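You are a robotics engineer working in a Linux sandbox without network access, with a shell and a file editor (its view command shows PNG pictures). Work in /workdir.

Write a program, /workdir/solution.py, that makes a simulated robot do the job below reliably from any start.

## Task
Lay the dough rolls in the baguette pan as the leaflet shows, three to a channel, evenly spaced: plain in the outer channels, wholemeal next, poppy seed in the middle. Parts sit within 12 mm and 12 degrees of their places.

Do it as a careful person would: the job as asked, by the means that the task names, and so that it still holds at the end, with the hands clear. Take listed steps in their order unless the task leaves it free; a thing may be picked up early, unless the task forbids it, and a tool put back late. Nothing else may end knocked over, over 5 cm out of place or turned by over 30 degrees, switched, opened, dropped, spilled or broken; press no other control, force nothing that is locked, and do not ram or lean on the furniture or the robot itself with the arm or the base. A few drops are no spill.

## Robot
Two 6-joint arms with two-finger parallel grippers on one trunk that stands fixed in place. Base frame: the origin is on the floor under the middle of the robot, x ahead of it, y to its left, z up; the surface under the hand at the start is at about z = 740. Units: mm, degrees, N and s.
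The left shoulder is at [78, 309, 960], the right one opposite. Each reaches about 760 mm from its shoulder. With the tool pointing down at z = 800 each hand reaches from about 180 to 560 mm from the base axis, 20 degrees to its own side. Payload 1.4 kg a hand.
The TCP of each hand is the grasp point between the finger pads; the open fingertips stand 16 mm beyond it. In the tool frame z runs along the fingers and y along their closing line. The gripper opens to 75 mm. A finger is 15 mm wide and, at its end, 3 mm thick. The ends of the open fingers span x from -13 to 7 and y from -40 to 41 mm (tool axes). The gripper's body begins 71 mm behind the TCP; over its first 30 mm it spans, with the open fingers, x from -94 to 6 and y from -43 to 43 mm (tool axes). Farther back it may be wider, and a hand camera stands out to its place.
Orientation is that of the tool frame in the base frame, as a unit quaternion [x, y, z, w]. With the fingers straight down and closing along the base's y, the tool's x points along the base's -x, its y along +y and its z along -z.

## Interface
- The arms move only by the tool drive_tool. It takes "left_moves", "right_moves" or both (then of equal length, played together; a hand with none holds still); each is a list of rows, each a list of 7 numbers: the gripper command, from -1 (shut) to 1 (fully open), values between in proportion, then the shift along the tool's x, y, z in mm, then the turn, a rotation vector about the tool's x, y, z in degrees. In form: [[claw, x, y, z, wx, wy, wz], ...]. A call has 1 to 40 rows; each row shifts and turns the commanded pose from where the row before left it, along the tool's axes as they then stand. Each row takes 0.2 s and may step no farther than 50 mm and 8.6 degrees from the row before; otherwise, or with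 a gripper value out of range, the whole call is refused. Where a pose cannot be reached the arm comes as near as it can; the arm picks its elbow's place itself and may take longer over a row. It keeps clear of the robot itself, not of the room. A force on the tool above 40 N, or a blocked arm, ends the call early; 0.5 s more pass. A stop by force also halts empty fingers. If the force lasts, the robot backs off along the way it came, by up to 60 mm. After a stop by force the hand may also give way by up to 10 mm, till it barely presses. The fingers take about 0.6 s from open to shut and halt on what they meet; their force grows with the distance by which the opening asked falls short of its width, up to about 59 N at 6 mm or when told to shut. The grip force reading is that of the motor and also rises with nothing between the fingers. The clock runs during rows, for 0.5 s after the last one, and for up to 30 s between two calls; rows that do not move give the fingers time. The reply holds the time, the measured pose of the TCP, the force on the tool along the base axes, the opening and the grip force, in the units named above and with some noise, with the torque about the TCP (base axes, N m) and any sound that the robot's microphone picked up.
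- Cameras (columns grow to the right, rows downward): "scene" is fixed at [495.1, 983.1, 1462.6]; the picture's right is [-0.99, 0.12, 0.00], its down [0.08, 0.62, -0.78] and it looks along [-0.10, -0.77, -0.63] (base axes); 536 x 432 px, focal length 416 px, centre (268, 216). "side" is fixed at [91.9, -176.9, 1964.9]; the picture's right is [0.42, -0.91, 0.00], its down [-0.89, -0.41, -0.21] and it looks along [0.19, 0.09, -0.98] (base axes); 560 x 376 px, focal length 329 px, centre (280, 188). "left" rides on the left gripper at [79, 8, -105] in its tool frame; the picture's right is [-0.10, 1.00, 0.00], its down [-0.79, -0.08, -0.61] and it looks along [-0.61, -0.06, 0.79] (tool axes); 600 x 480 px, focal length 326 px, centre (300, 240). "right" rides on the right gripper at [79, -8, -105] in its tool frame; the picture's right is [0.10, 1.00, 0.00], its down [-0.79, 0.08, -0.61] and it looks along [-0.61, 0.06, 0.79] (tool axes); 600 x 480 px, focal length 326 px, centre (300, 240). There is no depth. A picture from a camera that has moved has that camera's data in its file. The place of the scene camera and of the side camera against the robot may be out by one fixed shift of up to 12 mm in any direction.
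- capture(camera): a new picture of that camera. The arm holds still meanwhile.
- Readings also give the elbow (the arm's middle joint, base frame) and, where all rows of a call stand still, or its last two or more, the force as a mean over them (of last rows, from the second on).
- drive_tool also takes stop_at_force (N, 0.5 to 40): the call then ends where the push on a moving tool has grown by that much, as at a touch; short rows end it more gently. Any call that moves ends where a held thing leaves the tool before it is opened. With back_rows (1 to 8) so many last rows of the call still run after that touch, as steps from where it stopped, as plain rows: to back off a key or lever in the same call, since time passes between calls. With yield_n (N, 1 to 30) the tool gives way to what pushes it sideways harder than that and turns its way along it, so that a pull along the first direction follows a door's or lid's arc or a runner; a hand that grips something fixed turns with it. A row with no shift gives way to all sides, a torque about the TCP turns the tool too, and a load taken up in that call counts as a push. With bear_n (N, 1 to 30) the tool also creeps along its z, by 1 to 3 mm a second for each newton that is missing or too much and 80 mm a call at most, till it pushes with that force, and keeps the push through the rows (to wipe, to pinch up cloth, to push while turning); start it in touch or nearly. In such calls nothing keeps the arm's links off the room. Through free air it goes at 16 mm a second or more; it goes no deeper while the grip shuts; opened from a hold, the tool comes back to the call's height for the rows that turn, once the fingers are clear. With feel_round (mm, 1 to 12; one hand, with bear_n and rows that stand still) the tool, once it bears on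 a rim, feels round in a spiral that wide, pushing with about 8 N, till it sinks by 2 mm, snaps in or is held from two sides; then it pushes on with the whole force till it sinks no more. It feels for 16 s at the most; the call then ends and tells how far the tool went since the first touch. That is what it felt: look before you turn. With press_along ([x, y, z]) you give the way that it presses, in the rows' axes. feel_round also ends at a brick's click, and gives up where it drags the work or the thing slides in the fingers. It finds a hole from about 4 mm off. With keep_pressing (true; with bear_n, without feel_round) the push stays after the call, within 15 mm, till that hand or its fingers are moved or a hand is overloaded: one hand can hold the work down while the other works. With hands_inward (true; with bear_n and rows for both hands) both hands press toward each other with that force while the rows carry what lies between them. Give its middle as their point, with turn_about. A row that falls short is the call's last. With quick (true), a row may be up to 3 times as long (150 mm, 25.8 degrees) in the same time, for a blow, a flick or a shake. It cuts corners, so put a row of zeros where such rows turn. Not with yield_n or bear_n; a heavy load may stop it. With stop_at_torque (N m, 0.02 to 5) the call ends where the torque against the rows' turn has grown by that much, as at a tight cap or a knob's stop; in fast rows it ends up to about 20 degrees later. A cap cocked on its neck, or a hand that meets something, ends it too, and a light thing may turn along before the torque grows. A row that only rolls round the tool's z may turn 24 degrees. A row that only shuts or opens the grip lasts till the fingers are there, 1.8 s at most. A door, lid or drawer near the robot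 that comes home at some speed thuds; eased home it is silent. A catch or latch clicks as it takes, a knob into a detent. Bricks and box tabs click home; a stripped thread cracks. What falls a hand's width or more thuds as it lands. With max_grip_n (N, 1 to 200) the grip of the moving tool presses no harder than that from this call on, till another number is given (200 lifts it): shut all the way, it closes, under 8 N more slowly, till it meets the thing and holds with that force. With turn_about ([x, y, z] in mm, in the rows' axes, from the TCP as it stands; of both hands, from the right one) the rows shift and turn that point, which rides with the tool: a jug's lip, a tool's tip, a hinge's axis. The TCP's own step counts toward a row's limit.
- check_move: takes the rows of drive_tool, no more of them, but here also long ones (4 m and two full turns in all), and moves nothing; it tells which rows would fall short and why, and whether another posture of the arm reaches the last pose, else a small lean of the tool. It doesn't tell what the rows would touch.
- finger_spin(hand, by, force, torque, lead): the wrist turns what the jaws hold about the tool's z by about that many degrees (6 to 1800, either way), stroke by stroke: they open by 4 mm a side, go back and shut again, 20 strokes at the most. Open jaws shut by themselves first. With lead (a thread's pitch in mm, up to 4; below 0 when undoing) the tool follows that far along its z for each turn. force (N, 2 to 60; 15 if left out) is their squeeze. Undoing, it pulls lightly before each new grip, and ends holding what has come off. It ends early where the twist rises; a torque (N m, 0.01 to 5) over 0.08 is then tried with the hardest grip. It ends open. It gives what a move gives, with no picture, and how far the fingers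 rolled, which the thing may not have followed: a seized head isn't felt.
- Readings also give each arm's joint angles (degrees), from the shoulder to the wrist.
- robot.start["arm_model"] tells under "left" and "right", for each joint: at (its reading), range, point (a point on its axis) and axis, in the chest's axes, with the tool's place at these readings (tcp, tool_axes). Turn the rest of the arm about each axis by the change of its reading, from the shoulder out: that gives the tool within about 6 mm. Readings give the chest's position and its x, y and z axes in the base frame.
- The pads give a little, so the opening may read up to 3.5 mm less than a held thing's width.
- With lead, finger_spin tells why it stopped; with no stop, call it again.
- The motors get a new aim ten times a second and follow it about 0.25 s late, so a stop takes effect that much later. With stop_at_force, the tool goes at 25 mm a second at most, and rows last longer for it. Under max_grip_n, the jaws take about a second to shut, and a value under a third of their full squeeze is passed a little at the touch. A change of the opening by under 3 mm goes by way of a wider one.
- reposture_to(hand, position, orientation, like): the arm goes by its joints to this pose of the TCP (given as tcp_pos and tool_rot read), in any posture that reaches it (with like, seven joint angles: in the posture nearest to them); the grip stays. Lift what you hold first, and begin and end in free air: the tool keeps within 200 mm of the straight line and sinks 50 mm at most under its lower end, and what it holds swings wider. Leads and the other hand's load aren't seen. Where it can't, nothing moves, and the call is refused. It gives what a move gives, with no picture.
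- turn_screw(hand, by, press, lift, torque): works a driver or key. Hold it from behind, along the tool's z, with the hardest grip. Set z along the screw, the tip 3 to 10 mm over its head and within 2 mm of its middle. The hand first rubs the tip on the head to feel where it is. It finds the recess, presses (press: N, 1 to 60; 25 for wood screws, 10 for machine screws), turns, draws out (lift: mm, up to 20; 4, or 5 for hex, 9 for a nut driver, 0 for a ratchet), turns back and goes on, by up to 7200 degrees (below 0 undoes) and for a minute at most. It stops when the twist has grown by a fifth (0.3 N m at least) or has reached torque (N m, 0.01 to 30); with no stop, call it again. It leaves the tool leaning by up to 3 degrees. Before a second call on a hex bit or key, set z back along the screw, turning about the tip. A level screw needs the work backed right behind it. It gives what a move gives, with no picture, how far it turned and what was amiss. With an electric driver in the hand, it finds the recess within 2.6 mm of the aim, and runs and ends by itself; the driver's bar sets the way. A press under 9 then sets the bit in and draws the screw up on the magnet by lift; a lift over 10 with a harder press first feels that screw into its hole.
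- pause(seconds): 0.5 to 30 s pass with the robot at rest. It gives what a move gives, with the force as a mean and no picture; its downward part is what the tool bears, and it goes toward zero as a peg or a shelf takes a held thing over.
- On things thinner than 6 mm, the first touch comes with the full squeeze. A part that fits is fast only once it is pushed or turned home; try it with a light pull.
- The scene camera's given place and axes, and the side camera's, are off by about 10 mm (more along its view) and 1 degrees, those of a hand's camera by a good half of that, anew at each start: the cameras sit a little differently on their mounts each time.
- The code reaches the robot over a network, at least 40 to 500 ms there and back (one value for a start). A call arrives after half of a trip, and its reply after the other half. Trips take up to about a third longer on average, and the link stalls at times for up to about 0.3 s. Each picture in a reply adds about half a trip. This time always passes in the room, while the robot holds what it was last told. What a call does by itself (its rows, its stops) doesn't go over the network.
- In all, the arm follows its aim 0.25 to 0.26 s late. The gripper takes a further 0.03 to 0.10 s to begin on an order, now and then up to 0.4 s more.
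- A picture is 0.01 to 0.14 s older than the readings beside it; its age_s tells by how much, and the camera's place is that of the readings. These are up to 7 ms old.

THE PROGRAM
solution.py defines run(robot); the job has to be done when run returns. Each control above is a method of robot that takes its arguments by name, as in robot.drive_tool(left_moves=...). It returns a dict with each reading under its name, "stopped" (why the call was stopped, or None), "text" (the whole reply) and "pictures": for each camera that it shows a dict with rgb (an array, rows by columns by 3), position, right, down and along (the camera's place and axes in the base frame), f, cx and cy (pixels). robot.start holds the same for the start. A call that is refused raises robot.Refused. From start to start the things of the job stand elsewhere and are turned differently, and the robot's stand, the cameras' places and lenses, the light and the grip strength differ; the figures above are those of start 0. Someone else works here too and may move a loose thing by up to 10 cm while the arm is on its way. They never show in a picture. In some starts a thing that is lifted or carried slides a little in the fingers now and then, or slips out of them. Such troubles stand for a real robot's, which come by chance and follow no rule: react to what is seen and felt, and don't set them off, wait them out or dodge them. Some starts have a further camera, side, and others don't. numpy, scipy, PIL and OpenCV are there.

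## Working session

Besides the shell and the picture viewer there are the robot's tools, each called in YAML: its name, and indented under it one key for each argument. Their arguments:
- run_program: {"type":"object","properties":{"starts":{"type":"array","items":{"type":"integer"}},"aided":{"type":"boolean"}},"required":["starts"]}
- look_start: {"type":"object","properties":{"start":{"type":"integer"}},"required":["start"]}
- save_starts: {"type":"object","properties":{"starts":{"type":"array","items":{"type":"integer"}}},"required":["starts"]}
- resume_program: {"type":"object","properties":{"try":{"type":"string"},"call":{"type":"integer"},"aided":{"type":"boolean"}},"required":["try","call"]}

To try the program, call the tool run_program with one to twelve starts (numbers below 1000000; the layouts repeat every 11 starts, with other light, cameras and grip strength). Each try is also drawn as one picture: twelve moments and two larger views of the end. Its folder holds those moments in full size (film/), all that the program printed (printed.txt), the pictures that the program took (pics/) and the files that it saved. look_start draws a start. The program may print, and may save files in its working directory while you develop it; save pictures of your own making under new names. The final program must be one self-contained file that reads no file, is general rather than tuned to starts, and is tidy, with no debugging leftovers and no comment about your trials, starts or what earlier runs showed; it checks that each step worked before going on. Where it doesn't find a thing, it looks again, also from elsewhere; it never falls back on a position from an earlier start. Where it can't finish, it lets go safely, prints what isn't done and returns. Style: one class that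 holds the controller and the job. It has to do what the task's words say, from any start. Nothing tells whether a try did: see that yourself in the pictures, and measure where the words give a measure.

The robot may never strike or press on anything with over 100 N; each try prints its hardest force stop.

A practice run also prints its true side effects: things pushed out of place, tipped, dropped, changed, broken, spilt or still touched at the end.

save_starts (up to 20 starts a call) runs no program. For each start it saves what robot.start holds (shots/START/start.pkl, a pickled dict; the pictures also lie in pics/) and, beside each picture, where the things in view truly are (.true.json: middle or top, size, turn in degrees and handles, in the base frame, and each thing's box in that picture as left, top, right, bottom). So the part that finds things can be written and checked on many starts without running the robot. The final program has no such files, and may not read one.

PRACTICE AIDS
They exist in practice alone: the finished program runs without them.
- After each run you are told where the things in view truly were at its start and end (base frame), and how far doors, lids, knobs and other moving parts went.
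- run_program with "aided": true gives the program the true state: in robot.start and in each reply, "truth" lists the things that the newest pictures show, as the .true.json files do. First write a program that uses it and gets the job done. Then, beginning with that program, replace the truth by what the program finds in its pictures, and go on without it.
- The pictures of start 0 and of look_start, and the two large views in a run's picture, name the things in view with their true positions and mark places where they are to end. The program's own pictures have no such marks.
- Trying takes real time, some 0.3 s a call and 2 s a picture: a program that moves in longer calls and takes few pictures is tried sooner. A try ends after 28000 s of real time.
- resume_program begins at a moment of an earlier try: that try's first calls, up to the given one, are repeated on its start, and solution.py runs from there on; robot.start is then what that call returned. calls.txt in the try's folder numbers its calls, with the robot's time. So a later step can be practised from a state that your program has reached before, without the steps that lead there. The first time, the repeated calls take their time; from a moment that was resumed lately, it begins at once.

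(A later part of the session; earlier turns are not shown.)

```bash
cd /workdir && cat src/edge.py src/find.py src/plan.py
```

```text
def ramp(values, low, high):
    return np.clip((values - low) / (high - low), 0, 1)


def warmth_of(colour):
    return (colour[..., 0] - colour[..., 2]) / (colour.sum(-1) + 20)


def redness_of(colour):
    return 3 * (colour @ np.float32([1, -2, 1])) / (colour.sum(-1) + 20)


def edge_scores(view, kind, pixels, normals, reach):
    """How much each pixel step along the normals, from -reach to reach, looks like the rim of such a thing."""
    steps = np.arange(-reach - 9, reach + 10) + 0.4 * (kind == "poppy")
    strips = sample(view.rgb, pixels[:, :, None] + normals[:, :, None] * steps[:, None])
    colour, grain = strips.mean(1), strips.mean(-1).std(1)

    def band(values, first, last):
        return sum(values[:, 9 + step:][:, :2 * reach + 1] for step in range(first, last + 1)) / (last + 1 - first)

    def rise(values):
        return 2 * (band(values, 1, 2) - band(values, -2, -1))

    level = band(colour.mean(-1), -7, 7) / 2 + colour.mean((1, 2))[:, None] / 2 + 25
    light, warmth = rise(colour.mean(-1)) / level, rise(colour[..., 0] - colour[..., 2]) / level
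    warm_inside, warm_outside = (ramp(warmth_of(band(colour, *ends)), 0.06, 0.12) for ends in ((-9, -2), (2, 7)))
    speckled = ramp(band(grain, -9, -2) / level, 0.03, 0.06)
    lighter, warmer = np.maximum(light, 0), np.maximum(warmth, 0)
    near_reds, far_reds = (redness_of(band(colour, -last, -first)) - redness_of(band(colour, first, last))
                           for first, last in ((1, 3), (2, 7)))
    if kind == "pan":
        dark_inside = ramp(band(colour.mean(-1), -5, -2) / view.grey, 1.6, 1.1)
        scores = (5 * warmer * warm_outside + lighter * np.maximum(1.5 * (reach < 10), 2.5 * dark_inside))
        scores *= 1 - 0.7 * warm_inside
    elif kind == "board":
        scores = (3 * np.maximum(light + warmth / 2, 0) + 12 * np.maximum(near_reds - 0.01, 0)) * ramp(far_reds, 0, 0.04)
        scores *= warm_inside * warm_outside
    elif kind == "fingers":
        scores = 4 * np.hypot(lighter, warmer)
    elif kind == "poppy":
        scores = speckled * (20 * np.maximum(rise(warmth_of(strips).mean(1)), 0) + 1.5 * np.abs(light)
                             + 4 * np.maximum(-rise(grain), 0) / level)
    elif kind == "plain":
        scores = 6 * np.hypot(light, 1.5 * warmth) * (1 - 0.85 * warm_inside) * (1 - 0.8 * speckled)
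    else:
        scores = (6 * np.hypot(light, 1.5 * warmth) * (0.35 + 0.65 * ramp(np.abs(far_reds), 0.01, 0.035))
                  + 20 * np.maximum(np.abs(near_reds) - 0.015, 0)) * (0.3 + 0.7 * warm_inside) * (1 - 0.8 * speckled)
    return np.log1p(scores)


def nearest_edges(scores, spread):
    """The best edge on each profile near its middle: its offset in pixels and its strength."""
    reach = scores.shape[1] // 2
    offsets = np.arange(1 - reach, reach)
    before, here, after = scores[:, :-2], scores[:, 1:-1], scores[:, 2:]
    weighted = here * (here >= before) * (here >= after) * np.exp(-0.5 * (offsets / spread) ** 2)
    rows, best = np.arange(len(scores)), weighted.argmax(1)
    before, here, after = before[rows, best], here[rows, best], after[rows, best]
    fine = np.clip((after - before) / (2 * (2 * here - before - after) + 1e-6), -0.5, 0.5)
    return offsets[best] + fine, np.where(weighted[rows, best] > 0, here, 0.0)


def likeliest_shift(scores, effects, rng):
    """Random search for the unit-normal error whose `effects` (pixels a profile) put most profiles on edges."""
    reach = scores.shape[1] // 2
    rows = np.arange(len(scores))
    _, strengths, axes = np.linalg.svd(effects, full_matrices=False)
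    axes = axes[:max(int((strengths > 0.7 * np.sqrt(len(scores))).sum()), 1)]
    effects = effects @ axes.T
    sizes = np.sqrt((effects ** 2).mean(0))
    blur = max(np.linalg.norm(sizes) / 3, 1.5)
    tries = np.r_[np.zeros((1, len(axes))), rng.normal(size=(1500, len(axes))) * 1.2]
    while True:
        soft = cv2.GaussianBlur(cv2.dilate(scores, np.ones((1, 2 * int(blur / 2) + 1))), (0, 1), blur / 2)
        soft = np.pad(soft - soft.mean(1, keepdims=True), ((0, 0), (1, 1)))
        columns = np.clip(np.round(tries @ effects.T).astype(int) + reach + 1, 0, 2 * reach + 2)
        merit = 0.4 * soft[rows, columns].sum(1) - 0.5 * (tries ** 2).sum(1)
        tries = tries[np.argsort(-merit)[:25]]
        if blur <= 1.5:
            return tries[0] @ axes
        tries = np.r_[tries, tries.repeat(24, 0) + rng.normal(size=(600, len(axes))) * np.minimum(blur / 2 / sizes, 0.6)]
        blur = max(blur * 0.6, 1.5)


# ---- Finding things anew.

def blur(image, sigma):
    return cv2.GaussianBlur(image, (0, 0), sigma)


def in_sight(view, points):
    """The pixels of points in the room, and which of them the hand does not hide."""
    seen = carry(np.linalg.inv(view.eye), points.reshape(-1, 3)).reshape(points.shape)
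    pixels = project(view, seen)
    return pixels, (sample(view.hand_mask, pixels, outside=1) == 0) & (seen[..., Z] > 30)


def find_pan(views):
    """Where the grey pan on the warm-coloured table best matches a map of the views; None if nowhere."""
    step = 5.0
    xs, ys = np.arange(-100, 1000, step), np.arange(-800, 800, step)
    points = grid(xs, ys, [TABLE + 20]).reshape(len(xs), len(ys), 3)
    total, count = 0.0, 1e-3
    for view in views:
        pixels, visible = in_sight(view, points)
        visible &= np.linalg.norm(points - view.eye[:3, 3], axis=-1) < 600
        warmth = warmth_of(sample(blur(view.rgb, 2), pixels))
        total, count = total + visible * np.clip((warmth - 0.1) / 0.06, -1, 1), count + visible
    warm = (total / count).astype(np.float32)
    cells = grid(span(400, 161), span(400, 161), [0])
    best = []
    for yaw in np.arange(-24, 25, 3) * DEG:
        x, y, _ = carry(spin(Z, -yaw), cells).T
        on_pan = (np.abs(x) < PAN_HALF[X]) & (np.abs(y) < PAN_HALF[Y])
        around = (np.abs(x - 40) < PAN_HALF[X] + 40) & (np.abs(y) > LEAFLET_HALF) & (np.abs(y) < PAN_HALF[Y] + 60)
        pattern = np.where(on_pan, np.where(np.abs(y) > LEAFLET_HALF, -1.0, -0.2), around)
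        match = cv2.filter2D(warm, -1, pattern.reshape(161, 161).astype(np.float32), borderType=cv2.BORDER_CONSTANT)
        i, j = np.unravel_index(match.argmax(), match.shape)
        best.append((match[i, j] / np.abs(pattern).sum(), xs[i], ys[j], yaw))
    merit, x, y, yaw = max(best)
    return shift(x, y, TABLE) @ spin(Z, yaw) if merit > 0.35 else None


def edge_field(view):
    """For each pixel, the direction of the edge there as a doubled angle, as long as that edge is distinct."""
    light = np.log(view.rgb.mean(-1) + 20)
    speckle = np.sqrt(blur((light - blur(light, 2)) ** 2, 2))
    logs = np.log(blur(cv2.medianBlur(view.rgb, 5), 1) + 20)
    layers = np.dstack([logs.mean(-1), 2.5 * (logs[..., 0] - logs[..., 2]), logs @ np.float32([4, -8, 4]), 2 * speckle])
    down, right = np.gradient(layers, axis=(0, 1))
    field = np.dstack([(down ** 2 - right ** 2).sum(-1), -2 * (right * down).sum(-1)])
    return blur(field, 1.5) / (blur((right ** 2 + down ** 2).sum(-1), 1.5)[..., None] + 0.025 ** 2)


def roll_guesses(view):
    """Poses at which a roll's outline would run along edges of the picture, best first."""
    places = grid(np.arange(120, 900, 6), np.arange(-750, 750, 6), [TABLE + 21])
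    rays = places - view.eye[:3, 3]
    ranges = np.linalg.norm(rays, axis=1)
    places = places[in_sight(view, places[:, None])[1][:, 0] & (ranges < 480) & (-rays[:, Z] > 0.5 * ranges)]
    if not len(places):
        return np.zeros((0, 4, 4))
    field, middles = edge_field(view), carry(np.linalg.inv(view.eye), places).astype(np.float32)
    along = np.array([-80, -75, -66, -54, -38, -14, 14, 38, 54, 66, 75, 80])
    rim = np.c_[np.r_[along, along[-2::-1]], 17.3 * np.r_[girth(along), -girth(along[-2::-1])]].astype(np.float32)
    guesses = []
    for yaw in np.arange(0, 180, 6) * DEG:
        axis = (np.array([np.cos(yaw), np.sin(yaw), 0]) @ view.eye[:3, :3]).astype(np.float32)
        across = np.cross(axis, middles)
        across /= np.linalg.norm(across, axis=1, keepdims=True)
        corners = project(view, middles[:, None] + rim[:, :1] * axis + rim[:, 1:] * across[:, None])
        pixels, (right, down) = (corners[:, 1:] + corners[:, :-1]) / 2, np.moveaxis(np.diff(corners, axis=1), -1, 0)
        visible = sample(view.hand_mask, pixels, outside=1) == 0
        edges = sample(field, pixels)
        fit = (edges[..., 0] * (right ** 2 - down ** 2) + edges[..., 1] * 2 * right * down) / (right ** 2 + down ** 2)
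        merit = (fit * visible).sum(1) / (visible.sum(1) + 3) * (visible.mean(1) > 0.7)
        guesses.append(np.c_[merit, places, np.full(len(places), yaw)][merit > 0.25])
    guesses = np.concatenate(guesses)
    _, x, y, z, yaw = guesses[np.argsort(-guesses[:, 0])].T
    return shift(x, y, z) @ spin(Z, yaw)


def kind_seen(view, pose):
    """The kind of roll that the picture's colours show at a pose; None if it is too hidden or fits none."""
    pixels, visible = in_sight(view, carry(pose, grid(span(52, 53), span(6, 7), [0])).reshape(53, 7, 3))
    rings = sample(view.rgb, pixels)[visible.all(1)]
    if len(rings) < 15:
        return None
    light, colour = rings.mean(-1), np.median(rings, axis=(0, 1))
    speckle = np.median(np.abs(light[3:] - light[:-3])) / (light.mean() + 10)
    brown = warmth_of(colour) + 0.7 * redness_of(colour)
    return "poppy" if speckle > 0.08 else "wholemeal" if brown > 0.075 else "plain"


def roll_gap(pose, other):
    """About how much room there is between the rolls at two poses; negative where they overlap."""
    along = span(66, 12)
    spines = [carry(p, along[:, None] * [1, 0, 0]) for p in (pose, other)]
    reach = ROLL_WIDE * (girth(along)[:, None] + girth(along))
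    return (np.linalg.norm(spines[0][..., :, None, :] - spines[1][..., None, :, :], axis=-1) - reach).min((-1, -2))


def without(things, others):
    return [thing for thing in things if not any(thing is other for other in others)]


def whole_outline(sight):
    """Whether a roll's outline was found all round; a plain one has to fit well, as the pan's ridges look alike."""
    if sight.thing.kind == "plain" and (sight.found.mean() < 0.88 or np.abs(sight.misses).mean() > 240 / sight.range):
        return False
    ends = [sight.found[sight.points[:, X] * side > 45] for side in (1, -1)]
    return sight.found.mean() > 0.72 and all(end.sum() >= max(3, 0.55 * len(end)) for end in ends)


def sight_quality(view, eyes, points, radius, steep=(0.4, 0.85)):
    """How good a sight, from 0 to 1, a camera like this view's has from these poses of a ball round each point."""
    seen = carry(np.linalg.inv(eyes), points).reshape(-1, len(points), 3)
    ranges, above = (values.reshape(-1, len(points)) for values in (
        np.linalg.norm(seen, axis=-1), eyes[..., None, Z, 3] - points[:, Z]))
    clear = (sample(view.free, project(view, seen)) * ranges / view.focal > radius) & (seen[..., Z] > 60)
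    quality = clear * ramp(ranges, 500, 300) * ramp(above / ranges, *steep)
    return quality.reshape(eyes.shape[:-2] + (len(points),))


def tilt_evidence(view, sight, tilt):
    """The log-likelihood of each of TILTS, from how wide a roll looks and where its flat side shows."""
    own = sight.effects[:, 6 * sight.thing.block:][:, :5]
    normals = own[:, :3] @ pose_from([0, 0, 0, *tilt])[:3, :3]
    rings = roll_skin(sight.points[:, X])[..., 1:]
    turned = np.einsum("ni,tij->tnj", normals[:, 1:], spin(X, np.r_[tilt[2], TILTS] - tilt[2])[:, 1:3, 1:3])
    reach = np.einsum("tnj,nkj->tnk", turned, rings).max(-1)
    spread = max(2.5, 2.0 * np.linalg.norm(normals, axis=1).mean())
    scores = edge_scores(view, sight.thing.kind, sight.pixels, sight.normals, int(2 * spread) + 4)
    misses, strengths = nearest_edges(scores, spread)
    noise = TILT_NOISE[sight.thing.kind]
    slack = np.c_[own * spreads(1.2, [0.5, 1.0, 0])[:5], np.full(len(own), 0.5 * noise)] / noise
    misses, trust = (misses - reach[1:] + reach[0]) / noise, np.clip(strengths - 0.3, 0, 1) * 0.4
    left = misses / 4
    for _ in range(5):
        weighted = slack * (trust / (1 + left ** 2 / 2))[..., None]
        errors = np.linalg.solve(np.eye(6) + slack.T @ weighted, np.einsum("tni,tn->ti", weighted, misses)[..., None])
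        left = misses - errors[..., 0] @ slack.T
    evidence = -(trust * np.log1p(left ** 2 / 2)).sum(1) - (errors ** 2).sum((1, 2)) / 2
    return np.logaddexp(evidence - evidence.max(), -6.0)


def tilt_prior(middle, spread, doubt):
    """A log-belief over TILTS: near the given tilt but for some doubt."""
    near = np.exp(-0.5 * (wrapped(TILTS - middle) / spread) ** 2)
    return np.log((1 - doubt) * near / near.sum() + doubt * ANY_TILT / ANY_TILT.sum())


def wrapped(angle, period=2 * np.pi):
    return (angle + period / 2) % period - period / 2


TILTS = np.arange(-180, 180, 4) * DEG
# How likely a roll is to stay lying at a tilt: small ones right themselves, and it rolls off its round back.
ANY_TILT = np.interp(np.abs(TILTS) / DEG, [12, 28, 148, 164], [0.1, 1, 1, 0.03])
# Where a roll may lie, in the pan's frame.
SPOTS = grid(np.arange(-190, 400, 30), span(555, 38), [20])
SPOTS = SPOTS[(SPOTS[:, X] < LEAFLET_FOOT) | (np.abs(SPOTS[:, Y]) > LEAFLET_HALF)]
TILT_NOISE = {"plain": 0.4, "wholemeal": 0.35, "poppy": 0.9}


# ---- A height map of what stands on the table.

MAP_CORNER, MAP_STEP, MAP_SHAPE = np.array([60.0, -800.0]), 1.5, (620, 1066)


def height_at(heights, points):
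    cells = np.clip(np.round((points[..., :2] - MAP_CORNER) / MAP_STEP).astype(int), 0, np.array(MAP_SHAPE) - 1)
    return heights[cells[..., X], cells[..., Y]]


def stamp(heights, pose, half, profile):
    """Raises the map to profile(x, y), given in the frame of a thing at this pose, within its half sizes."""
    corners = (carry(pose, grid(span(half[X], 2), span(half[Y], 2), [0]))[:, :2] - MAP_CORNER) / MAP_STEP
    low, high = (np.clip(ends.astype(int), 0, MAP_SHAPE) for ends in (corners.min(0), corners.max(0) + 2))
    patch = heights[low[X]:high[X], low[Y]:high[Y]]
    cells = grid(np.arange(low[X], high[X]), np.arange(low[Y], high[Y])) * MAP_STEP + MAP_CORNER
    x, y = np.linalg.solve(pose[:2, :2], (cells - pose[:2, 3]).T)
    tops = np.where((np.abs(x) < half[X]) & (np.abs(y) < half[Y]), pose[Z, 3] + pose[Z, X] * x + profile(x, y), 0)
    np.maximum(patch, tops.reshape(patch.shape), out=patch)


def roll_top(x, y):
    square = (ROLL_WIDE * girth(x)) ** 2 - y ** 2
    return np.where(square > 0, np.sqrt(np.abs(square)), -np.inf)


def resting(heights, x, y, yaw):
    """The height and pitch at which a roll comes to lie at a place, and whether the ground there is even."""
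    along, slopes = span(76, 39), span(0.3, 61)
    ground = height_at(heights, carry(shift(x, y) @ spin(Z, yaw), grid(along, [-6, 0, 6], [0]))).reshape(-1, 3)
    floor = (ground - [1, 0, 1]).max(1) + np.minimum(ROLL_HIGH * girth(along), ROLL_FLAT)
    middles = (floor - slopes[:, None] * along).max(1)
    best = (middles + np.abs(slopes)).argmin()
    return middles[best], -np.arctan(slopes[best]), np.ptp(ground[5:-5]) < 2


# ---- Shapes and costs for planning.

HOVER, DEPTH, GRIP_FORCE, OPENING = 75.0, 7.0, 12.0, 9.0
HANDY_REACH, TOW, NEAREST_CHANNEL, MOST_SLIDE = 640.0, 80.0, 200.0, 26.0
UPRIGHT_GAP, TIP_POINTS = 31.8, 24
PARK = np.array([55, -10, 95, 80, 0, 0]) * DEG
# Where a hand first looks from: swing, reach and height of the wrist's line, outward tilt, tool roll, finger gap.
STATIONS = [(20, 330, 1020, 8, 100, 75), (5, 310, 1030, 8, 0, 8), (-22, 400, 1000, 12, -105, 75),
            (0, 370, 1020, 12, -85, 40), (25, 400, 1000, 12, -60, 75), (15, 500, 980, 15, 10, 8)]


def station(hand, swing, reach, height, tilt, roll):
    side = SIDES[hand]
    return (shift(SHOULDER[X], side * SHOULDER[Y], height) @ spin(Z, side * swing * DEG) @ shift(reach)
            @ spin(Y, np.pi - tilt * DEG) @ spin(Z, side * roll * DEG) @ shift(TOOL[X]))


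def postures(rng, count=24000):
    """Random postures with the hand camera above the table."""
    joints = rng.uniform([-65, -30, 25, 110, -45, -105], [65, 85, 140, 200, 45, 105], (count, 6)) * DEG
    joints[:, 3] -= joints[:, 1] + joints[:, 2]
    height = forward("left", joints)[:, Z, 3]
    return joints[(joint_margin(joints) > 4 * DEG) & (height > 795) & (height < 1050)]


def gripper_points(gap):
    """Points all over the hand, from the fingertips back: x, y, z and the room that each one needs."""
    points = []
    for z in (16, 12, 8, 3, -2, -8, -14, -20, -28, -36, -44, -52):
        front, back, thick = (np.interp(-z, -FINGER[:, 0], column) for column in FINGER.T[1:])
        for share in np.linspace(0, 1, 3 if z > -20 else 5):
            outer = thick + share * min(0, 2 - thick / 2)
            points += [[front + share * (back - front), side * (gap / 2 + out), z]
                       for side in (1, -1) for out in ([outer, 0] if z > 10 else [outer])]
    wrist = carry(spin(Z, np.arange(8) * np.pi / 4), grid([42], [0], [-140, -200, -260])).reshape(-1, 3) - [TOOL[X], 0, 0]
    points = np.r_[points, gripper_body(gap), wrist, grid([66, 92], span(20, 3), [-120, -91])]
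    return np.c_[points, np.interp(-points[:, Z], [-16, -8, 10, 57], [0, 0.5, 2.5, 4])]


def fingertips(gaps):
    """The points of the fingers' ends for each of these gaps."""
    shut, apart = (gripper_points(gap)[:TIP_POINTS, :3] for gap in (0, 1))
    return shut + gaps[:, None, None] * (apart - shut)


def off_platform(points):
    return np.maximum(PLATFORM[0] - points, points - PLATFORM[1]).max(-1)


def guard_room(hand, joints, points):
    """How much nearer to its own body the robot would let the hand come, at these readings."""
    return off_platform(carry(forward(hand, joints), points[points[:, 3] >= 0, :3])).min(-1) - GUARD_MARGIN


def room_above(heights, poses, points):
    """How much room the points, at each pose, have beyond what they need."""
    places = carry(poses, points[:, :3])
    return np.minimum(places[..., Z] - height_at(heights, places) - points[:, 3], off_platform(places) - 3).min(-1)


def slant_cost(poses):
    """The cost of a tool that leans across the roll or is pitched along it."""
    lean, pitch = (np.arcsin(np.clip(poses[..., Z, axis], -1, 1)) / DEG for axis in (Y, X))
    return np.where(poses[..., Z, Z] < -0.45, (lean / 16) ** 2 + (pitch / 22) ** 2, np.inf)


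def strain_cost(joints):
    margin = joint_margin(joints) / DEG
    return np.where(margin > 2.0, 6 / np.maximum(margin, 1), np.inf)


def chances(belief):
    weights = np.exp(belief - belief.max())
    return weights / weights.sum()


def chance_near(belief, tilt, within):
    return chances(belief)[np.abs(wrapped(TILTS - tilt)) <= within].sum()


def righting_cost(belief, turns):
    """How much work a roll will still be after it is laid down turned by these angles about its axis."""
    tilts = np.abs(wrapped(np.add.outer(turns, TILTS))) / DEG
    return (12 * ramp(tilts, 6, 24) + tilts / 4) @ chances(belief)


def settled(belief, turn):
    """The belief about a roll's tilt after it has been turned by an angle and let go."""
    tilts = wrapped(TILTS + turn)
    rights_itself = chances(belief) * (1 - ramp(np.abs(tilts), 12 * DEG, 30 * DEG))
    spread = np.exp(-0.5 * (wrapped(TILTS[:, None] - tilts) / (18 * DEG)) ** 2) * np.maximum(ANY_TILT, 0.2)[:, None]
    upright = np.exp(tilt_prior(0, 3 * DEG, 0.02))
    after = rights_itself.sum() * upright + (spread / spread.sum(0)) @ (chances(belief) - rights_itself)
    # The flat side is easily taken for one on the opposite side, so a roll that has been turned gets a second look.
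    return np.log(after + 0.2 * (abs(wrapped(turn)) > 22 * DEG) * np.roll(after, len(TILTS) // 2) + 2e-5)


def telling_sides(belief):
    """How much a roll's likely tilts differ in outline when it is seen from each of TILTS, counted from above."""
    angles = TILTS[:, None] - TILTS
    reach = (np.stack([np.cos(angles), np.sin(angles)], -1) @ roll_skin(np.zeros(1))[0, :, 1:].T).max(-1)
    doubt = (reach - (reach @ chances(belief))[:, None]) ** 2 @ chances(belief)
    return np.sqrt(doubt + np.roll(doubt, len(TILTS) // 2))
```

```bash
cd /workdir && cat src/c1.py src/c2.py
```

```text
def spreads(mm, degrees):
    return np.r_[np.broadcast_to(mm, 3), np.broadcast_to(degrees, 3) * DEG]


def joint_loads(joints):
    """The pull of gravity on each joint, about 1 with the arm stretched out level."""
    _, shoulder, elbow, wrist, yaw, roll = np.moveaxis(joints, -1, 0)
    hand = np.sin(shoulder + elbow + wrist) * np.cos(yaw)
    fore = 0.7 * np.sin(shoulder + elbow - 0.24) + 0.3 * hand
    return np.stack([0 * yaw, 0.5 * np.sin(shoulder) + 0.5 * fore, fore, hand, np.sin(yaw), 0 * roll], -1)


def joint_play(joints):
    """How far friction holds each joint behind its aim."""
    return JOINT_PLAY + LOADED_PLAY * np.abs(joint_loads(joints))


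def joint_errors(joints, errors):
    return errors[..., OFFSET, :] + errors[..., FLEX, :] * joint_loads(joints) + errors[..., DRIFT, :]


def foot_error(hand, errors):
    shoulder = SHOULDER * [1, SIDES[hand], 1]
    return shift(*shoulder) @ pose_from(errors[..., FOOT, :]) @ shift(*-shoulder)


def true_tool(hand, joints, errors):
    return foot_error(hand, errors) @ forward(hand, joints + joint_errors(joints, errors))


# An arm's errors: its joints' offsets, their flex under load, what changes with posture, how the whole arm
# stands, and how the camera sits on its mount.
OFFSET, FLEX, DRIFT, FOOT, MOUNT = range(5)
ARM_MEANS = np.array([[0] * 6, [0, 0.65, 0.6, 0.85, -0.7, 0], [0] * 6, [0, 0, 0, 0, -0.8, 0], [0] * 6]) * DEG
ARM_SPREADS = np.array([np.array([0.8, 1.6, 1.2, 2.1, 2.1, 2.4]) * DEG, np.array([0.01, 0.9, 0.7, 0.5, 0.3, 0.01]) * DEG,
                        np.array([0.22, 0.2, 0.28, 0.3, 0.24, 0.28]) * DEG, spreads([11, 3, 2], [0.2, 0.9, 0.25]),
                        spreads(5.0, 0.5)])
# A perturbation of each of them in turn, after a first row of none.
NUDGES = np.eye(ARM_SPREADS.size + 1)[:, 1:].reshape(-1, *ARM_SPREADS.shape) * 1e-4
MOST_TRIES, MOST_LOOKS, MOST_SEARCHES, MOST_STEPS = 9, 5, 40, 200
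EDGE_NOISE = {"pan": 2.0, "board": 2.5, "fingers": 4.0, "poppy": 1.8, "plain": 1.2, "wholemeal": 1.2}


class Baker:
    """Both arms' controller, and the job of filling the pan."""

    def __init__(self, robot):
        self.robot = robot
        self.reply = robot.start
        self.rng = np.random.default_rng(0)
        self.mean, self.cov, self.free_blocks = np.zeros((0, 6)), np.zeros((0, 0)), []
        self.pan, self.leaflet, self.boards, self.rolls = None, None, [], []
        self.lost, self.unseen, self.last_view = [], np.ones(len(SPOTS)), None
        self.arms = {}
        for hand in SIDES:
            joints = read_joints(hand, robot.start)
            self.arms[hand] = SimpleNamespace(
                aim=joints, gap=75.0, held=None, seen_at=joints,
                mount=np.linalg.inv(read_pose(hand, robot.start)) @ view_of(robot.start["pictures"][hand]).eye,
                blocks=list(map(self.new_block, ARM_MEANS, ARM_SPREADS)))
            self.arms[hand].fingers = SimpleNamespace(kind="fingers", block=self.arms[hand].blocks[MOUNT])
            self.trust_readings(hand)
            self.arms[hand].open_view = self.view_from(hand, robot.start["pictures"][hand])

    # ---- What is known: one joint Gaussian over the arms' errors and the poses of all things, six numbers a block.

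    def new_block(self, values, spread):
        if not self.free_blocks:
            self.free_blocks.append(len(self.mean))
            self.mean, self.cov = np.pad(self.mean, ((0, 1), (0, 0))), np.pad(self.cov, (0, 6))
        block = self.free_blocks.pop()
        self.set_block(block, values, spread)
        return block

    def set_block(self, block, values, spread):
        index = np.arange(6) + 6 * block
        self.mean[block] = values
        self.cov[index], self.cov[:, index] = 0, 0
        self.cov[index, index] = np.asarray(spread) ** 2

    def new_thing(self, kind, values, spread, **more):
        return SimpleNamespace(kind=kind, pieces=pieces_of(kind), block=self.new_block(values, spread), **more)

    def forget(self, thing):
        self.rolls = without(self.rolls, [thing])
        self.free_blocks.append(thing.block)

    def spread_of(self, thing):
        return np.sqrt(np.diag(self.cov)).reshape(-1, 6)[thing.block]

    def pose_of(self, thing):
        return pose_from(self.mean[thing.block])

    def level_pose(self, roll):
        return pose_from(self.mean[roll.block] * [1, 1, 1, 1, 1, 0])

    def observe(self, rows, values, spread):
        """Takes in that these linear functions of the state have about these values."""
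        gain = self.cov @ rows.T @ np.linalg.inv(rows @ self.cov @ rows.T + np.diag(np.square(spread)))
        self.mean = self.mean + (gain @ (values - rows @ self.mean.ravel())).reshape(-1, 6)
        self.cov = self.cov - gain @ rows @ self.cov

    def entries(self, block, entries=range(6)):
        return np.eye(self.mean.size)[6 * block + np.array(entries)]

    def trust_readings(self, hand):
        """Takes in that the tool's position reads right on average over the table."""
        blocks = self.arms[hand].blocks
        joints = inverse(hand, station(hand, *grid([-35, 0, 35], [250, 450]).T, 850, 0, 0))
        misses = (true_tool(hand, joints, self.mean[blocks] + NUDGES[:, None]) - forward(hand, joints))[..., :3, 3].mean(1)
        rows = (misses[1:] - misses[0]).T / 1e-4 @ np.concatenate([self.entries(block) for block in blocks])
        self.observe(rows, rows @ self.mean.ravel() - misses[0], [1.5] * 3)

    def tool(self, hand, joints=None):
        """Where the tool truly is, now or at other readings of the joints."""
        joints = read_joints(hand, self.reply) if joints is None else joints
        return true_tool(hand, joints, self.mean[self.arms[hand].blocks])

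    def joints_for(self, hand, pose):
        """What the joints have to read for the tool to be truly at a pose."""
        errors = self.mean[self.arms[hand].blocks]
        joints = inverse(hand, np.linalg.inv(foot_error(hand, errors)) @ pose)
        return joints - joint_errors(joints - joint_errors(joints, errors), errors)

    def drift(self, hand, joints):
        """Forgets the part of the joints' errors that changes from posture to posture."""
        arm = self.arms[hand]
        moved = np.abs(joints - arm.seen_at)
        keep = np.exp(-moved / (20 * DEG) - moved.max() / (90 * DEG) - 0.03)
        index = np.arange(6) + 6 * arm.blocks[DRIFT]
        self.mean[arm.blocks[DRIFT]] *= keep
        self.cov[index] *= keep[:, None]
        self.cov[:, index] *= keep
        self.cov[index, index] += ARM_SPREADS[DRIFT] ** 2 * (1 - keep ** 2)
        arm.seen_at = joints

    def heights(self, rolls=()):
        """The height map of the table with the pan, the leaflet behind it, the boards and these rolls."""
        heights, pan = np.full(MAP_SHAPE, TABLE, np.float32), self.pose_of(self.pan)
        stamp(heights, pan, PAN_HALF, lambda x, y: pan_height(x))
        stamp(heights, self.leaflet @ shift(150), (150, LEAFLET_HALF),
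              lambda x, y: np.minimum((x + 150) * LEAFLET_SLOPE, LEAFLET_TOP))
        for board in self.boards:
            stamp(heights, self.pose_of(board), BOARD_HALF, lambda x, y: BOARD_TOP)
        for roll in rolls:
            stamp(heights, self.level_pose(roll), (ROLL_HALF, ROLL_WIDE), roll_top)
        return heights

    # ---- Measuring outlines in a hand camera's picture.

    def view_from(self, hand, picture):
        arm, view = self.arms[hand], view_of(picture)
        view.hand, view.joints, view.gap = hand, read_joints(hand, self.reply), self.reply[hand + "_finger_gap"]
        view.blocks, view.measured = list(arm.blocks), []
        view.fingers, view.finger_pieces = arm.fingers, finger_pieces(view.gap)
        view.hand_mask = np.zeros(view.rgb.shape[:2], np.uint8)
        cover(view, np.linalg.inv(arm.mount), [gripper_body(view.gap), *view.finger_pieces], view.hand_mask)
        grey = np.median(view.rgb[view.hand_mask > 0], axis=0) + 15
        view.rgb, view.grey = view.rgb * np.clip(grey.mean() / grey, 0.88, 1.12).astype(np.float32), grey.mean()
        view.hand_mask = cv2.dilate(view.hand_mask, np.ones((15, 15)))
        view.free = cv2.distanceTransform(np.pad(1 - view.hand_mask, 1), cv2.DIST_L2, 3)[1:-1, 1:-1]
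        self.last_view = view
        return view

    def things(self):
        return [thing for thing in (self.pan, *self.boards, *self.rolls) if thing]

    def lying(self, but=None):
        return without(self.rolls, [but] + [arm.held for arm in self.arms.values()])

    def sight(self, view, wanted):
        """For the things wanted, the visible stretches of their outlines and how they move with the estimate."""
        arm = self.arms[view.hand]
        errors = self.mean[view.blocks] + NUDGES
        from_tool = np.linalg.inv(arm.mount @ pose_from(errors[:, MOUNT]))
        from_room = from_tool @ np.linalg.inv(true_tool(view.hand, view.joints, errors))
        view.eye = np.linalg.inv(from_room[0])
        hidden = np.zeros(view.rgb.shape[:2], np.uint8)
        cover(view, from_tool[0], [gripper_body(view.gap)], hidden)
        layers = {"fingers": 0, "platform": 2e3, "pan": 3e3, "board": 4e3}
        platform = SimpleNamespace(kind="platform", block=0)

        def distance(thing):
            return layers.get(thing.kind, 1 if thing is arm.held else
                              np.linalg.norm(self.mean[thing.block, :3] - view.eye[:3, 3]))

        things = sorted([view.fingers, platform, *without(self.things(), wanted), *without(wanted, [view.fingers])],
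                        key=distance)
        sights, last = [], max(map(distance, wanted))
        for thing in things:
            if distance(thing) > last or thing.kind in KINDS and distance(thing) > 650:
                continue
            if thing is platform:
                cover(view, from_room[0], [grid(PLATFORM[:, X], span(PLATFORM[1, Y]), PLATFORM[:, Z])], hidden)
                continue
            columns, poses = np.add.outer(6 * np.array(view.blocks), np.arange(6)).ravel(), from_tool
            pieces = view.finger_pieces if thing is view.fingers else thing.pieces
            if thing is not view.fingers:
                own = pose_from(self.mean[thing.block] + NUDGES[:7, 0])
                frames = from_tool if thing is arm.held else from_room
                poses = np.r_[frames @ own[0], frames[0] @ own[1:]]
                columns = np.r_[columns, 6 * thing.block + np.arange(6)]
            if without([thing], wanted):
                cover(view, poses[0], pieces, hidden)
                continue
            points, pixels, normals, free = outline(view, poses[0], pieces, hidden, 2.0 + (thing.kind in layers))
            free &= np.linalg.norm(carry(poses[0], points), axis=1) < (700 if thing.kind in layers else 560)
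            if thing.kind in KINDS and thing is not arm.held and self.pan:
                to_pan = np.linalg.inv(self.pose_of(self.pan))
                free &= ~behind_pan(carry(to_pan @ own[0], points), (to_pan @ view.eye)[:3, 3])
            if free.sum() < 4:
                continue
            across = (project(view, carry(poses, points[free])) * normals[free, 2]).sum(-1)
            effects = np.zeros((free.sum(), self.mean.size))
            effects[:, columns] = (across[1:] - across[0]).T / 1e-4
            sights.append(SimpleNamespace(thing=thing, points=points[free], pixels=pixels[free], normals=normals[free],
                                          effects=effects, share=free.mean(), range=np.linalg.norm(poses[0, :3, 3])))
        return sights

    def align(self, view, things, searches=()):
        """Updates the estimate by the outlines of things, after a wide search for each group in `searches`."""
        prior, root = self.mean.copy(), np.linalg.cholesky(self.cov)
        error, known = np.zeros(len(root)), np.eye(len(root))
        for group in searches:
            sights = self.sight(view, group) if group else []
            if not sights:
                continue
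            doubt = np.linalg.inv(np.linalg.cholesky(known)).T
            effects = np.concatenate([s.effects for s in sights]) @ root
            reach = int(np.clip(3.5 * np.sqrt(((effects @ doubt) ** 2).sum(1).mean()), 6, 70))
            scores = np.concatenate([edge_scores(view, s.thing.kind, s.pixels, s.normals, reach) for s in sights])
            error += doubt @ likeliest_shift(scores, effects @ doubt, self.rng)
            known += effects.T @ effects / len(effects) / 2.0 ** 2
            self.mean = prior + (root @ error).reshape(-1, 6)
        for spread in (4.0, 2.5, 2.0, 1.5) if searches else (2.5, 2.0, 1.5):
            sights = self.sight(view, things) if things else []
            if not sights:
                self.mean = prior
                return []
            for s in sights:
                scores = edge_scores(view, s.thing.kind, s.pixels, s.normals, int(2 * spread) + 4)
                s.misses, s.strengths = nearest_edges(scores, spread)
            effects = np.concatenate([s.effects for s in sights]) @ root
            misses = np.concatenate([s.misses for s in sights])
            trust = np.concatenate([np.clip(s.strengths - 0.3, 0, 1) / EDGE_NOISE[s.thing.kind] ** 2 for s in sights])
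            aims, left = misses + effects @ error, misses
            for _ in range(3):
                weights = trust / (1 + (left / (spread / 2)) ** 2) ** 2
                known = np.eye(len(root)) + effects.T @ (effects * weights[:, None])
                error = np.linalg.solve(known, effects.T @ (weights * aims))
                left = aims - effects @ error
            self.mean = prior + (root @ error).reshape(-1, 6)
        self.cov = root @ np.linalg.solve(known, root.T)
        self.cov = (self.cov + self.cov.T) / 2
        for s, part in zip(sights, np.split(left, np.cumsum([len(s.misses) for s in sights]))):
            s.misses = part
            s.found = (np.abs(part) < max(1.5, 300 / s.range)) & (s.strengths > 0.45)
        return sights

    def measure(self, view):
        """Aligns all that a view has not been used for yet, and checks that the rolls are where they were."""
        things = without([view.fingers, *self.things()], view.measured)
        alone = [thing for thing in things if thing is view.fingers or thing is self.arms[view.hand].held]
        searches = [] if view.measured else [[thing] for thing in alone] + [without(things, alone)]
        sights = self.align(view, things, searches)
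        view.measured += things
        for sight in sights:
            if not without([sight.thing], self.lying()) and len(sight.found) >= 18 and sight.range < 450:
                self.review(view, sight)
        return sights

    def fit_roll(self, view, roll):
        """Fits a roll to a view; if its outline is only partly found, also as slim as it looks lying on its side."""
        start, fits = (self.mean, self.cov), []
        _, y, z, _ = np.linalg.inv(self.level_pose(roll)) @ view.eye[:, 3]
        for tilt, handicap in ((self.mean[roll.block, TILT], 0), (np.arctan2(-y, z) + np.pi / 2, 0.08)):
            self.mean, self.cov = (values.copy() for values in start)
            self.mean[roll.block, TILT] = tilt
            self.shift_onto_edges([view], roll, spreads([5, 5, 2.5], [4, 3.5, 0]), 20)
            sight = next(iter(self.align(view, [roll])), None)
            fits.append((sight.found.mean() - handicap if sight else 0, sight, self.mean, self.cov))
            if not 0.4 < fits[-1][0] < 0.85:
                break
        _, sight, self.mean, self.cov = max(fits, key=lambda fit: fit[0])
        return sight

    def review(self, view, sight):
        """Fits a roll anew if its outline was not found; doubts it if that fails, and drops it in a good view."""
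        roll, found = sight.thing, sight.found.mean()
        if found < 0.75:
            mean, cov = self.mean.copy(), self.cov.copy()
            self.loosen(roll, spreads([8, 8, 3], [5, 4, 0]))
            anew = self.fit_roll(view, roll)
            if anew and anew.share > 0.55 and anew.found.mean() > max(0.8, found + 0.2):
                found = anew.found.mean()
                if roll.belief is not None and abs(self.mean[roll.block, TILT] - mean[roll.block, TILT]) > DEG:
                    roll.belief = np.maximum(roll.belief, roll.belief.max() - 3)
            else:
                self.mean, self.cov = mean, cov
        kind = kind_seen(view, self.pose_of(roll))
        roll.doubted = found < (0.4 if kind == "poppy" else 0.55) or kind not in (None, roll.kind)
        if roll.doubted and sight.share > 0.75 and sight.range < 330:
            self.lose(roll, self.mean[roll.block, :3].copy(), roll.belief is not None and self.ready(roll))

    def lose(self, roll, point, upright):
        """Drops a roll that is not where it was thought to be, to be looked for round a point."""
        roll.last_at, roll.was_upright = point, upright
        self.forget(roll)
        if self.pan and roll.belief is not None:
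            self.lost.append(roll)
            self.suspect(point)

    def suspect(self, point):
        """Notes that a missing roll may well lie near a point."""
        distances = np.linalg.norm((self.spots() - point)[:, :2], axis=1)
        self.unseen = np.maximum(self.unseen, 0.1) + 5 * np.exp(-0.5 * (distances / 90) ** 2)

    def recognise(self, roll):
        """Takes a newly found roll for the nearest one of its kind that was lost."""
        def distance(old):
            return np.linalg.norm(old.last_at - self.mean[roll.block, :3]) if old.kind == roll.kind else np.inf

        old = min(self.lost, key=distance, default=None)
        if old and distance(old) < 140:
            self.lost = without(self.lost, [old])
            roll.tries, roll.looks, roll.was_upright = old.tries, old.looks * (distance(old) < 25), old.was_upright
            roll.restings = old.restings

    def discover(self, view):
        """Adds the rolls that a view shows and that are not known yet."""
        guesses, heights = roll_guesses(view)[:5000], self.pan and self.heights()
        for roll in self.lying():
            guesses = guesses[roll_gap(guesses, self.pose_of(roll)) > -20]
        for _ in range(12):
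            if not len(guesses):
                break
            guess, kind = guesses[0], kind_seen(view, guesses[0])
            guesses = guesses[np.abs(guesses - guess)[:, :2].dot([60, 0, 0, 1]).max(1) > 9]
            if kind is None:
                continue
            values = values_of(guess)
            if self.pan:
                z, values[PITCH], _ = resting(heights, *values[[X, Y, YAW]])
                ray = view.eye[:3, 3] - values[:3]
                values[:3] += ray * (z - values[Z]) / ray[Z]
            roll = self.new_thing(kind, values, spreads([50, 50, 6], [20, 5, 0.01]),
                                  tries=0, restings=0, looks=0, belief=None, doubted=False, was_upright=False)
            state = self.mean.copy(), self.cov.copy()
            sight = self.fit_roll(view, roll)
            if sight and whole_outline(sight) and kind_seen(view, self.pose_of(roll)) == kind and all(
                    roll_gap(self.pose_of(roll), self.pose_of(other)) > -9 for other in self.lying()):
                roll.doubted = sight.found.mean() < 0.85
                self.recognise(roll)
                self.rolls.append(roll)
                view.measured.append(roll)
                guesses = guesses[roll_gap(guesses, self.pose_of(roll)) > -20]
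            else:
                self.mean, self.cov = state
                self.forget(roll)

    def in_pan(self, roll):
        return over_pan((np.linalg.inv(self.pose_of(self.pan)) @ self.pose_of(roll))[:3, 3])

    def rest_of(self, roll):
        return resting(self.heights(self.lying(but=roll)), *self.mean[roll.block, [X, Y, YAW]])

    def judge_tilts(self, view, undisturbed=False):
        """Lets new rolls rest on what is under them, and weighs how each roll in a view is turned about its axis."""
        for roll in self.lying():
            if roll.belief is None:
                z, pitch, even = self.rest_of(roll)
                laid = even and (roll.was_upright or undisturbed and z > TABLE + ROLL_FLAT + 3)
                roll.belief = tilt_prior(0, 2 * DEG, 0.03 if laid else 0.6 if even else 0.9)
                self.observe(self.entries(roll.block, [Z, PITCH]), [z + (not laid), pitch],
                             [0.6, 0.6 * DEG] if laid else [3, 4 * DEG])
        on_flat = [roll for roll in self.lying() if not self.in_pan(roll)]
        for s in self.sight(view, on_flat) if on_flat else []:
            if s.share > 0.5 and s.range < 400 and not s.thing.doubted:
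                s.thing.belief = s.thing.belief + tilt_evidence(view, s, self.mean[s.thing.block, YAW:])
                self.mean[s.thing.block, TILT] = TILTS[s.thing.belief.argmax()]

    def shift_onto_edges(self, views, thing, spread, reach):
        """Moves one thing, by about this spread, to where its outline best fits these views.

        Returns how distinct the edges there are that fix its distance from the robot."""
        sights = [(view, s) for view in views for s in self.sight(view, [thing])]
        if not sights:
            return 0.0
        scores = np.concatenate([edge_scores(view, thing.kind, s.pixels, s.normals, reach) for view, s in sights])
        effects = np.concatenate([s.effects[:, 6 * thing.block:][:, :6] for _, s in sights])
        step = spread * likeliest_shift(scores, effects * spread, self.rng)
        self.mean[thing.block] += step
        nearness = np.exp(-0.5 * ((np.arange(-reach, reach + 1) - (effects @ step)[:, None]) / 3) ** 2)
        telling = effects[:, X] ** 2 / ((effects[:, :2] ** 2).sum(1) + 1e-9) + 1e-6
        return np.average((scores * nearness).max(1), weights=telling)

    def find_outline(self, views, kind, start):
        """Finds the pan or a board near a pose, trying several distances from the robot."""
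        thing, fits = self.new_thing(kind, values_of(start), spreads([50, 50, 0.1], [10, 0.01, 0.01])), []
        self.shift_onto_edges(views, thing, spreads([25, 25, 0], [3, 0, 0]), 70)
        rough = self.mean[thing.block].copy()
        for x in start[X, 3] - 10 + span(42, 7):
            self.mean[thing.block] = np.r_[x, rough[1:]]
            self.shift_onto_edges(views, thing, spreads([6, 6, 0], [0.8, 0, 0]), 18)
            fit = self.shift_onto_edges(views, thing, spreads([2.5, 2.5, 0], [0.3, 0, 0]), 10)
            fits.append((fit, self.mean[thing.block].copy()))
        self.mean[thing.block] = max(fits, key=lambda option: option[0])[1]
        return thing

    def map_table(self, views):
        """Builds the picture of the table anew from views of both hands; False if they do not agree on the pan."""
        for thing in self.things():
            self.forget(thing)
        self.pan, self.boards = None, []
        for view in views:
            view.blocks[DRIFT] = self.new_block(np.zeros(6), ARM_SPREADS[DRIFT])
        pans = [self.map_side([view for view in views if view.hand == hand]) for hand in SIDES]
        agreed = all(pans) and np.abs(step_between(*map(self.pose_of, pans))).max() < 45
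        if agreed:
            left, right = (self.entries(pan.block, [X, Y, YAW]) for pan in pans)
            self.observe(left - right, 0, [0.3, 0.3, 0.03 * DEG])
            self.leaflet = self.pose_of(self.pan) @ shift(LEAFLET_FOOT)
            self.forget(pans[0])
            for roll in self.rolls:
                roll.doubted |= self.in_pan(roll)
            for view in views:
                self.judge_tilts(view, undisturbed=True)
        else:
            self.pan = None
        self.free_blocks += [view.blocks[DRIFT] for view in views]
        return agreed

    def map_side(self, views):
        """Finds the rolls, the board and the pan in one hand's views; returns the pan, or None."""
        self.pan = None
        self.find_mount(views)
        for view in views:
            self.measure(view)
            self.discover(view)
        place = find_pan(views)
        if place is not None:
            self.pan = self.find_outline(views, "pan", place)
            beside = shift(*np.array(BOARD_BESIDE_PAN) * [1, SIDES[views[0].hand]])
            self.boards.append(self.find_outline(views, "board", self.pose_of(self.pan) @ beside))
            self.leaflet = self.pose_of(self.pan) @ shift(LEAFLET_FOOT)
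            for view in views:
                self.measure(view)
            self.start_over(views, [self.pan, self.boards[-1]])
        return self.pan

    def find_mount(self, views):
        """Finds how a hand's camera sits on its mount, from where the fingers show in all its views."""
        fingers = views[0].fingers
        self.mean[fingers.block] = 0
        for scale, reach in ((1.0, 40), (0.4, 14), (0.15, 6)):
            self.shift_onto_edges(views, fingers, ARM_SPREADS[MOUNT] * scale, reach)
        self.set_block(fingers.block, self.mean[fingers.block], spreads(1.3, 0.5))

    def start_over(self, views, things):
        """Aligns one hand's views once more, so that a wrong first match in one of them does not stay."""
        for view in views:
            view.measured = []
            for part in (OFFSET, FLEX, DRIFT, FOOT):
                self.set_block(view.blocks[part], self.mean[view.blocks[part]] * (part != DRIFT), ARM_SPREADS[part])
        self.trust_readings(views[0].hand)
        for thing in things:
            self.set_block(thing.block, self.mean[thing.block], spreads([12, 12, 0.1], [2, 0.01, 0.01]))
        for roll in self.rolls:
            if self.nearer_hand(self.pose_of(roll)) == views[0].hand:
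                x, y, _, yaw, _, _ = self.mean[roll.block]
                z, pitch, _ = resting(self.heights(), x, y, yaw)
                self.set_block(roll.block, [x, y, z, yaw, pitch, 0], spreads([10, 10, 3], [3, 4, 0.01]))
        for view in views:
            self.measure(view)
```

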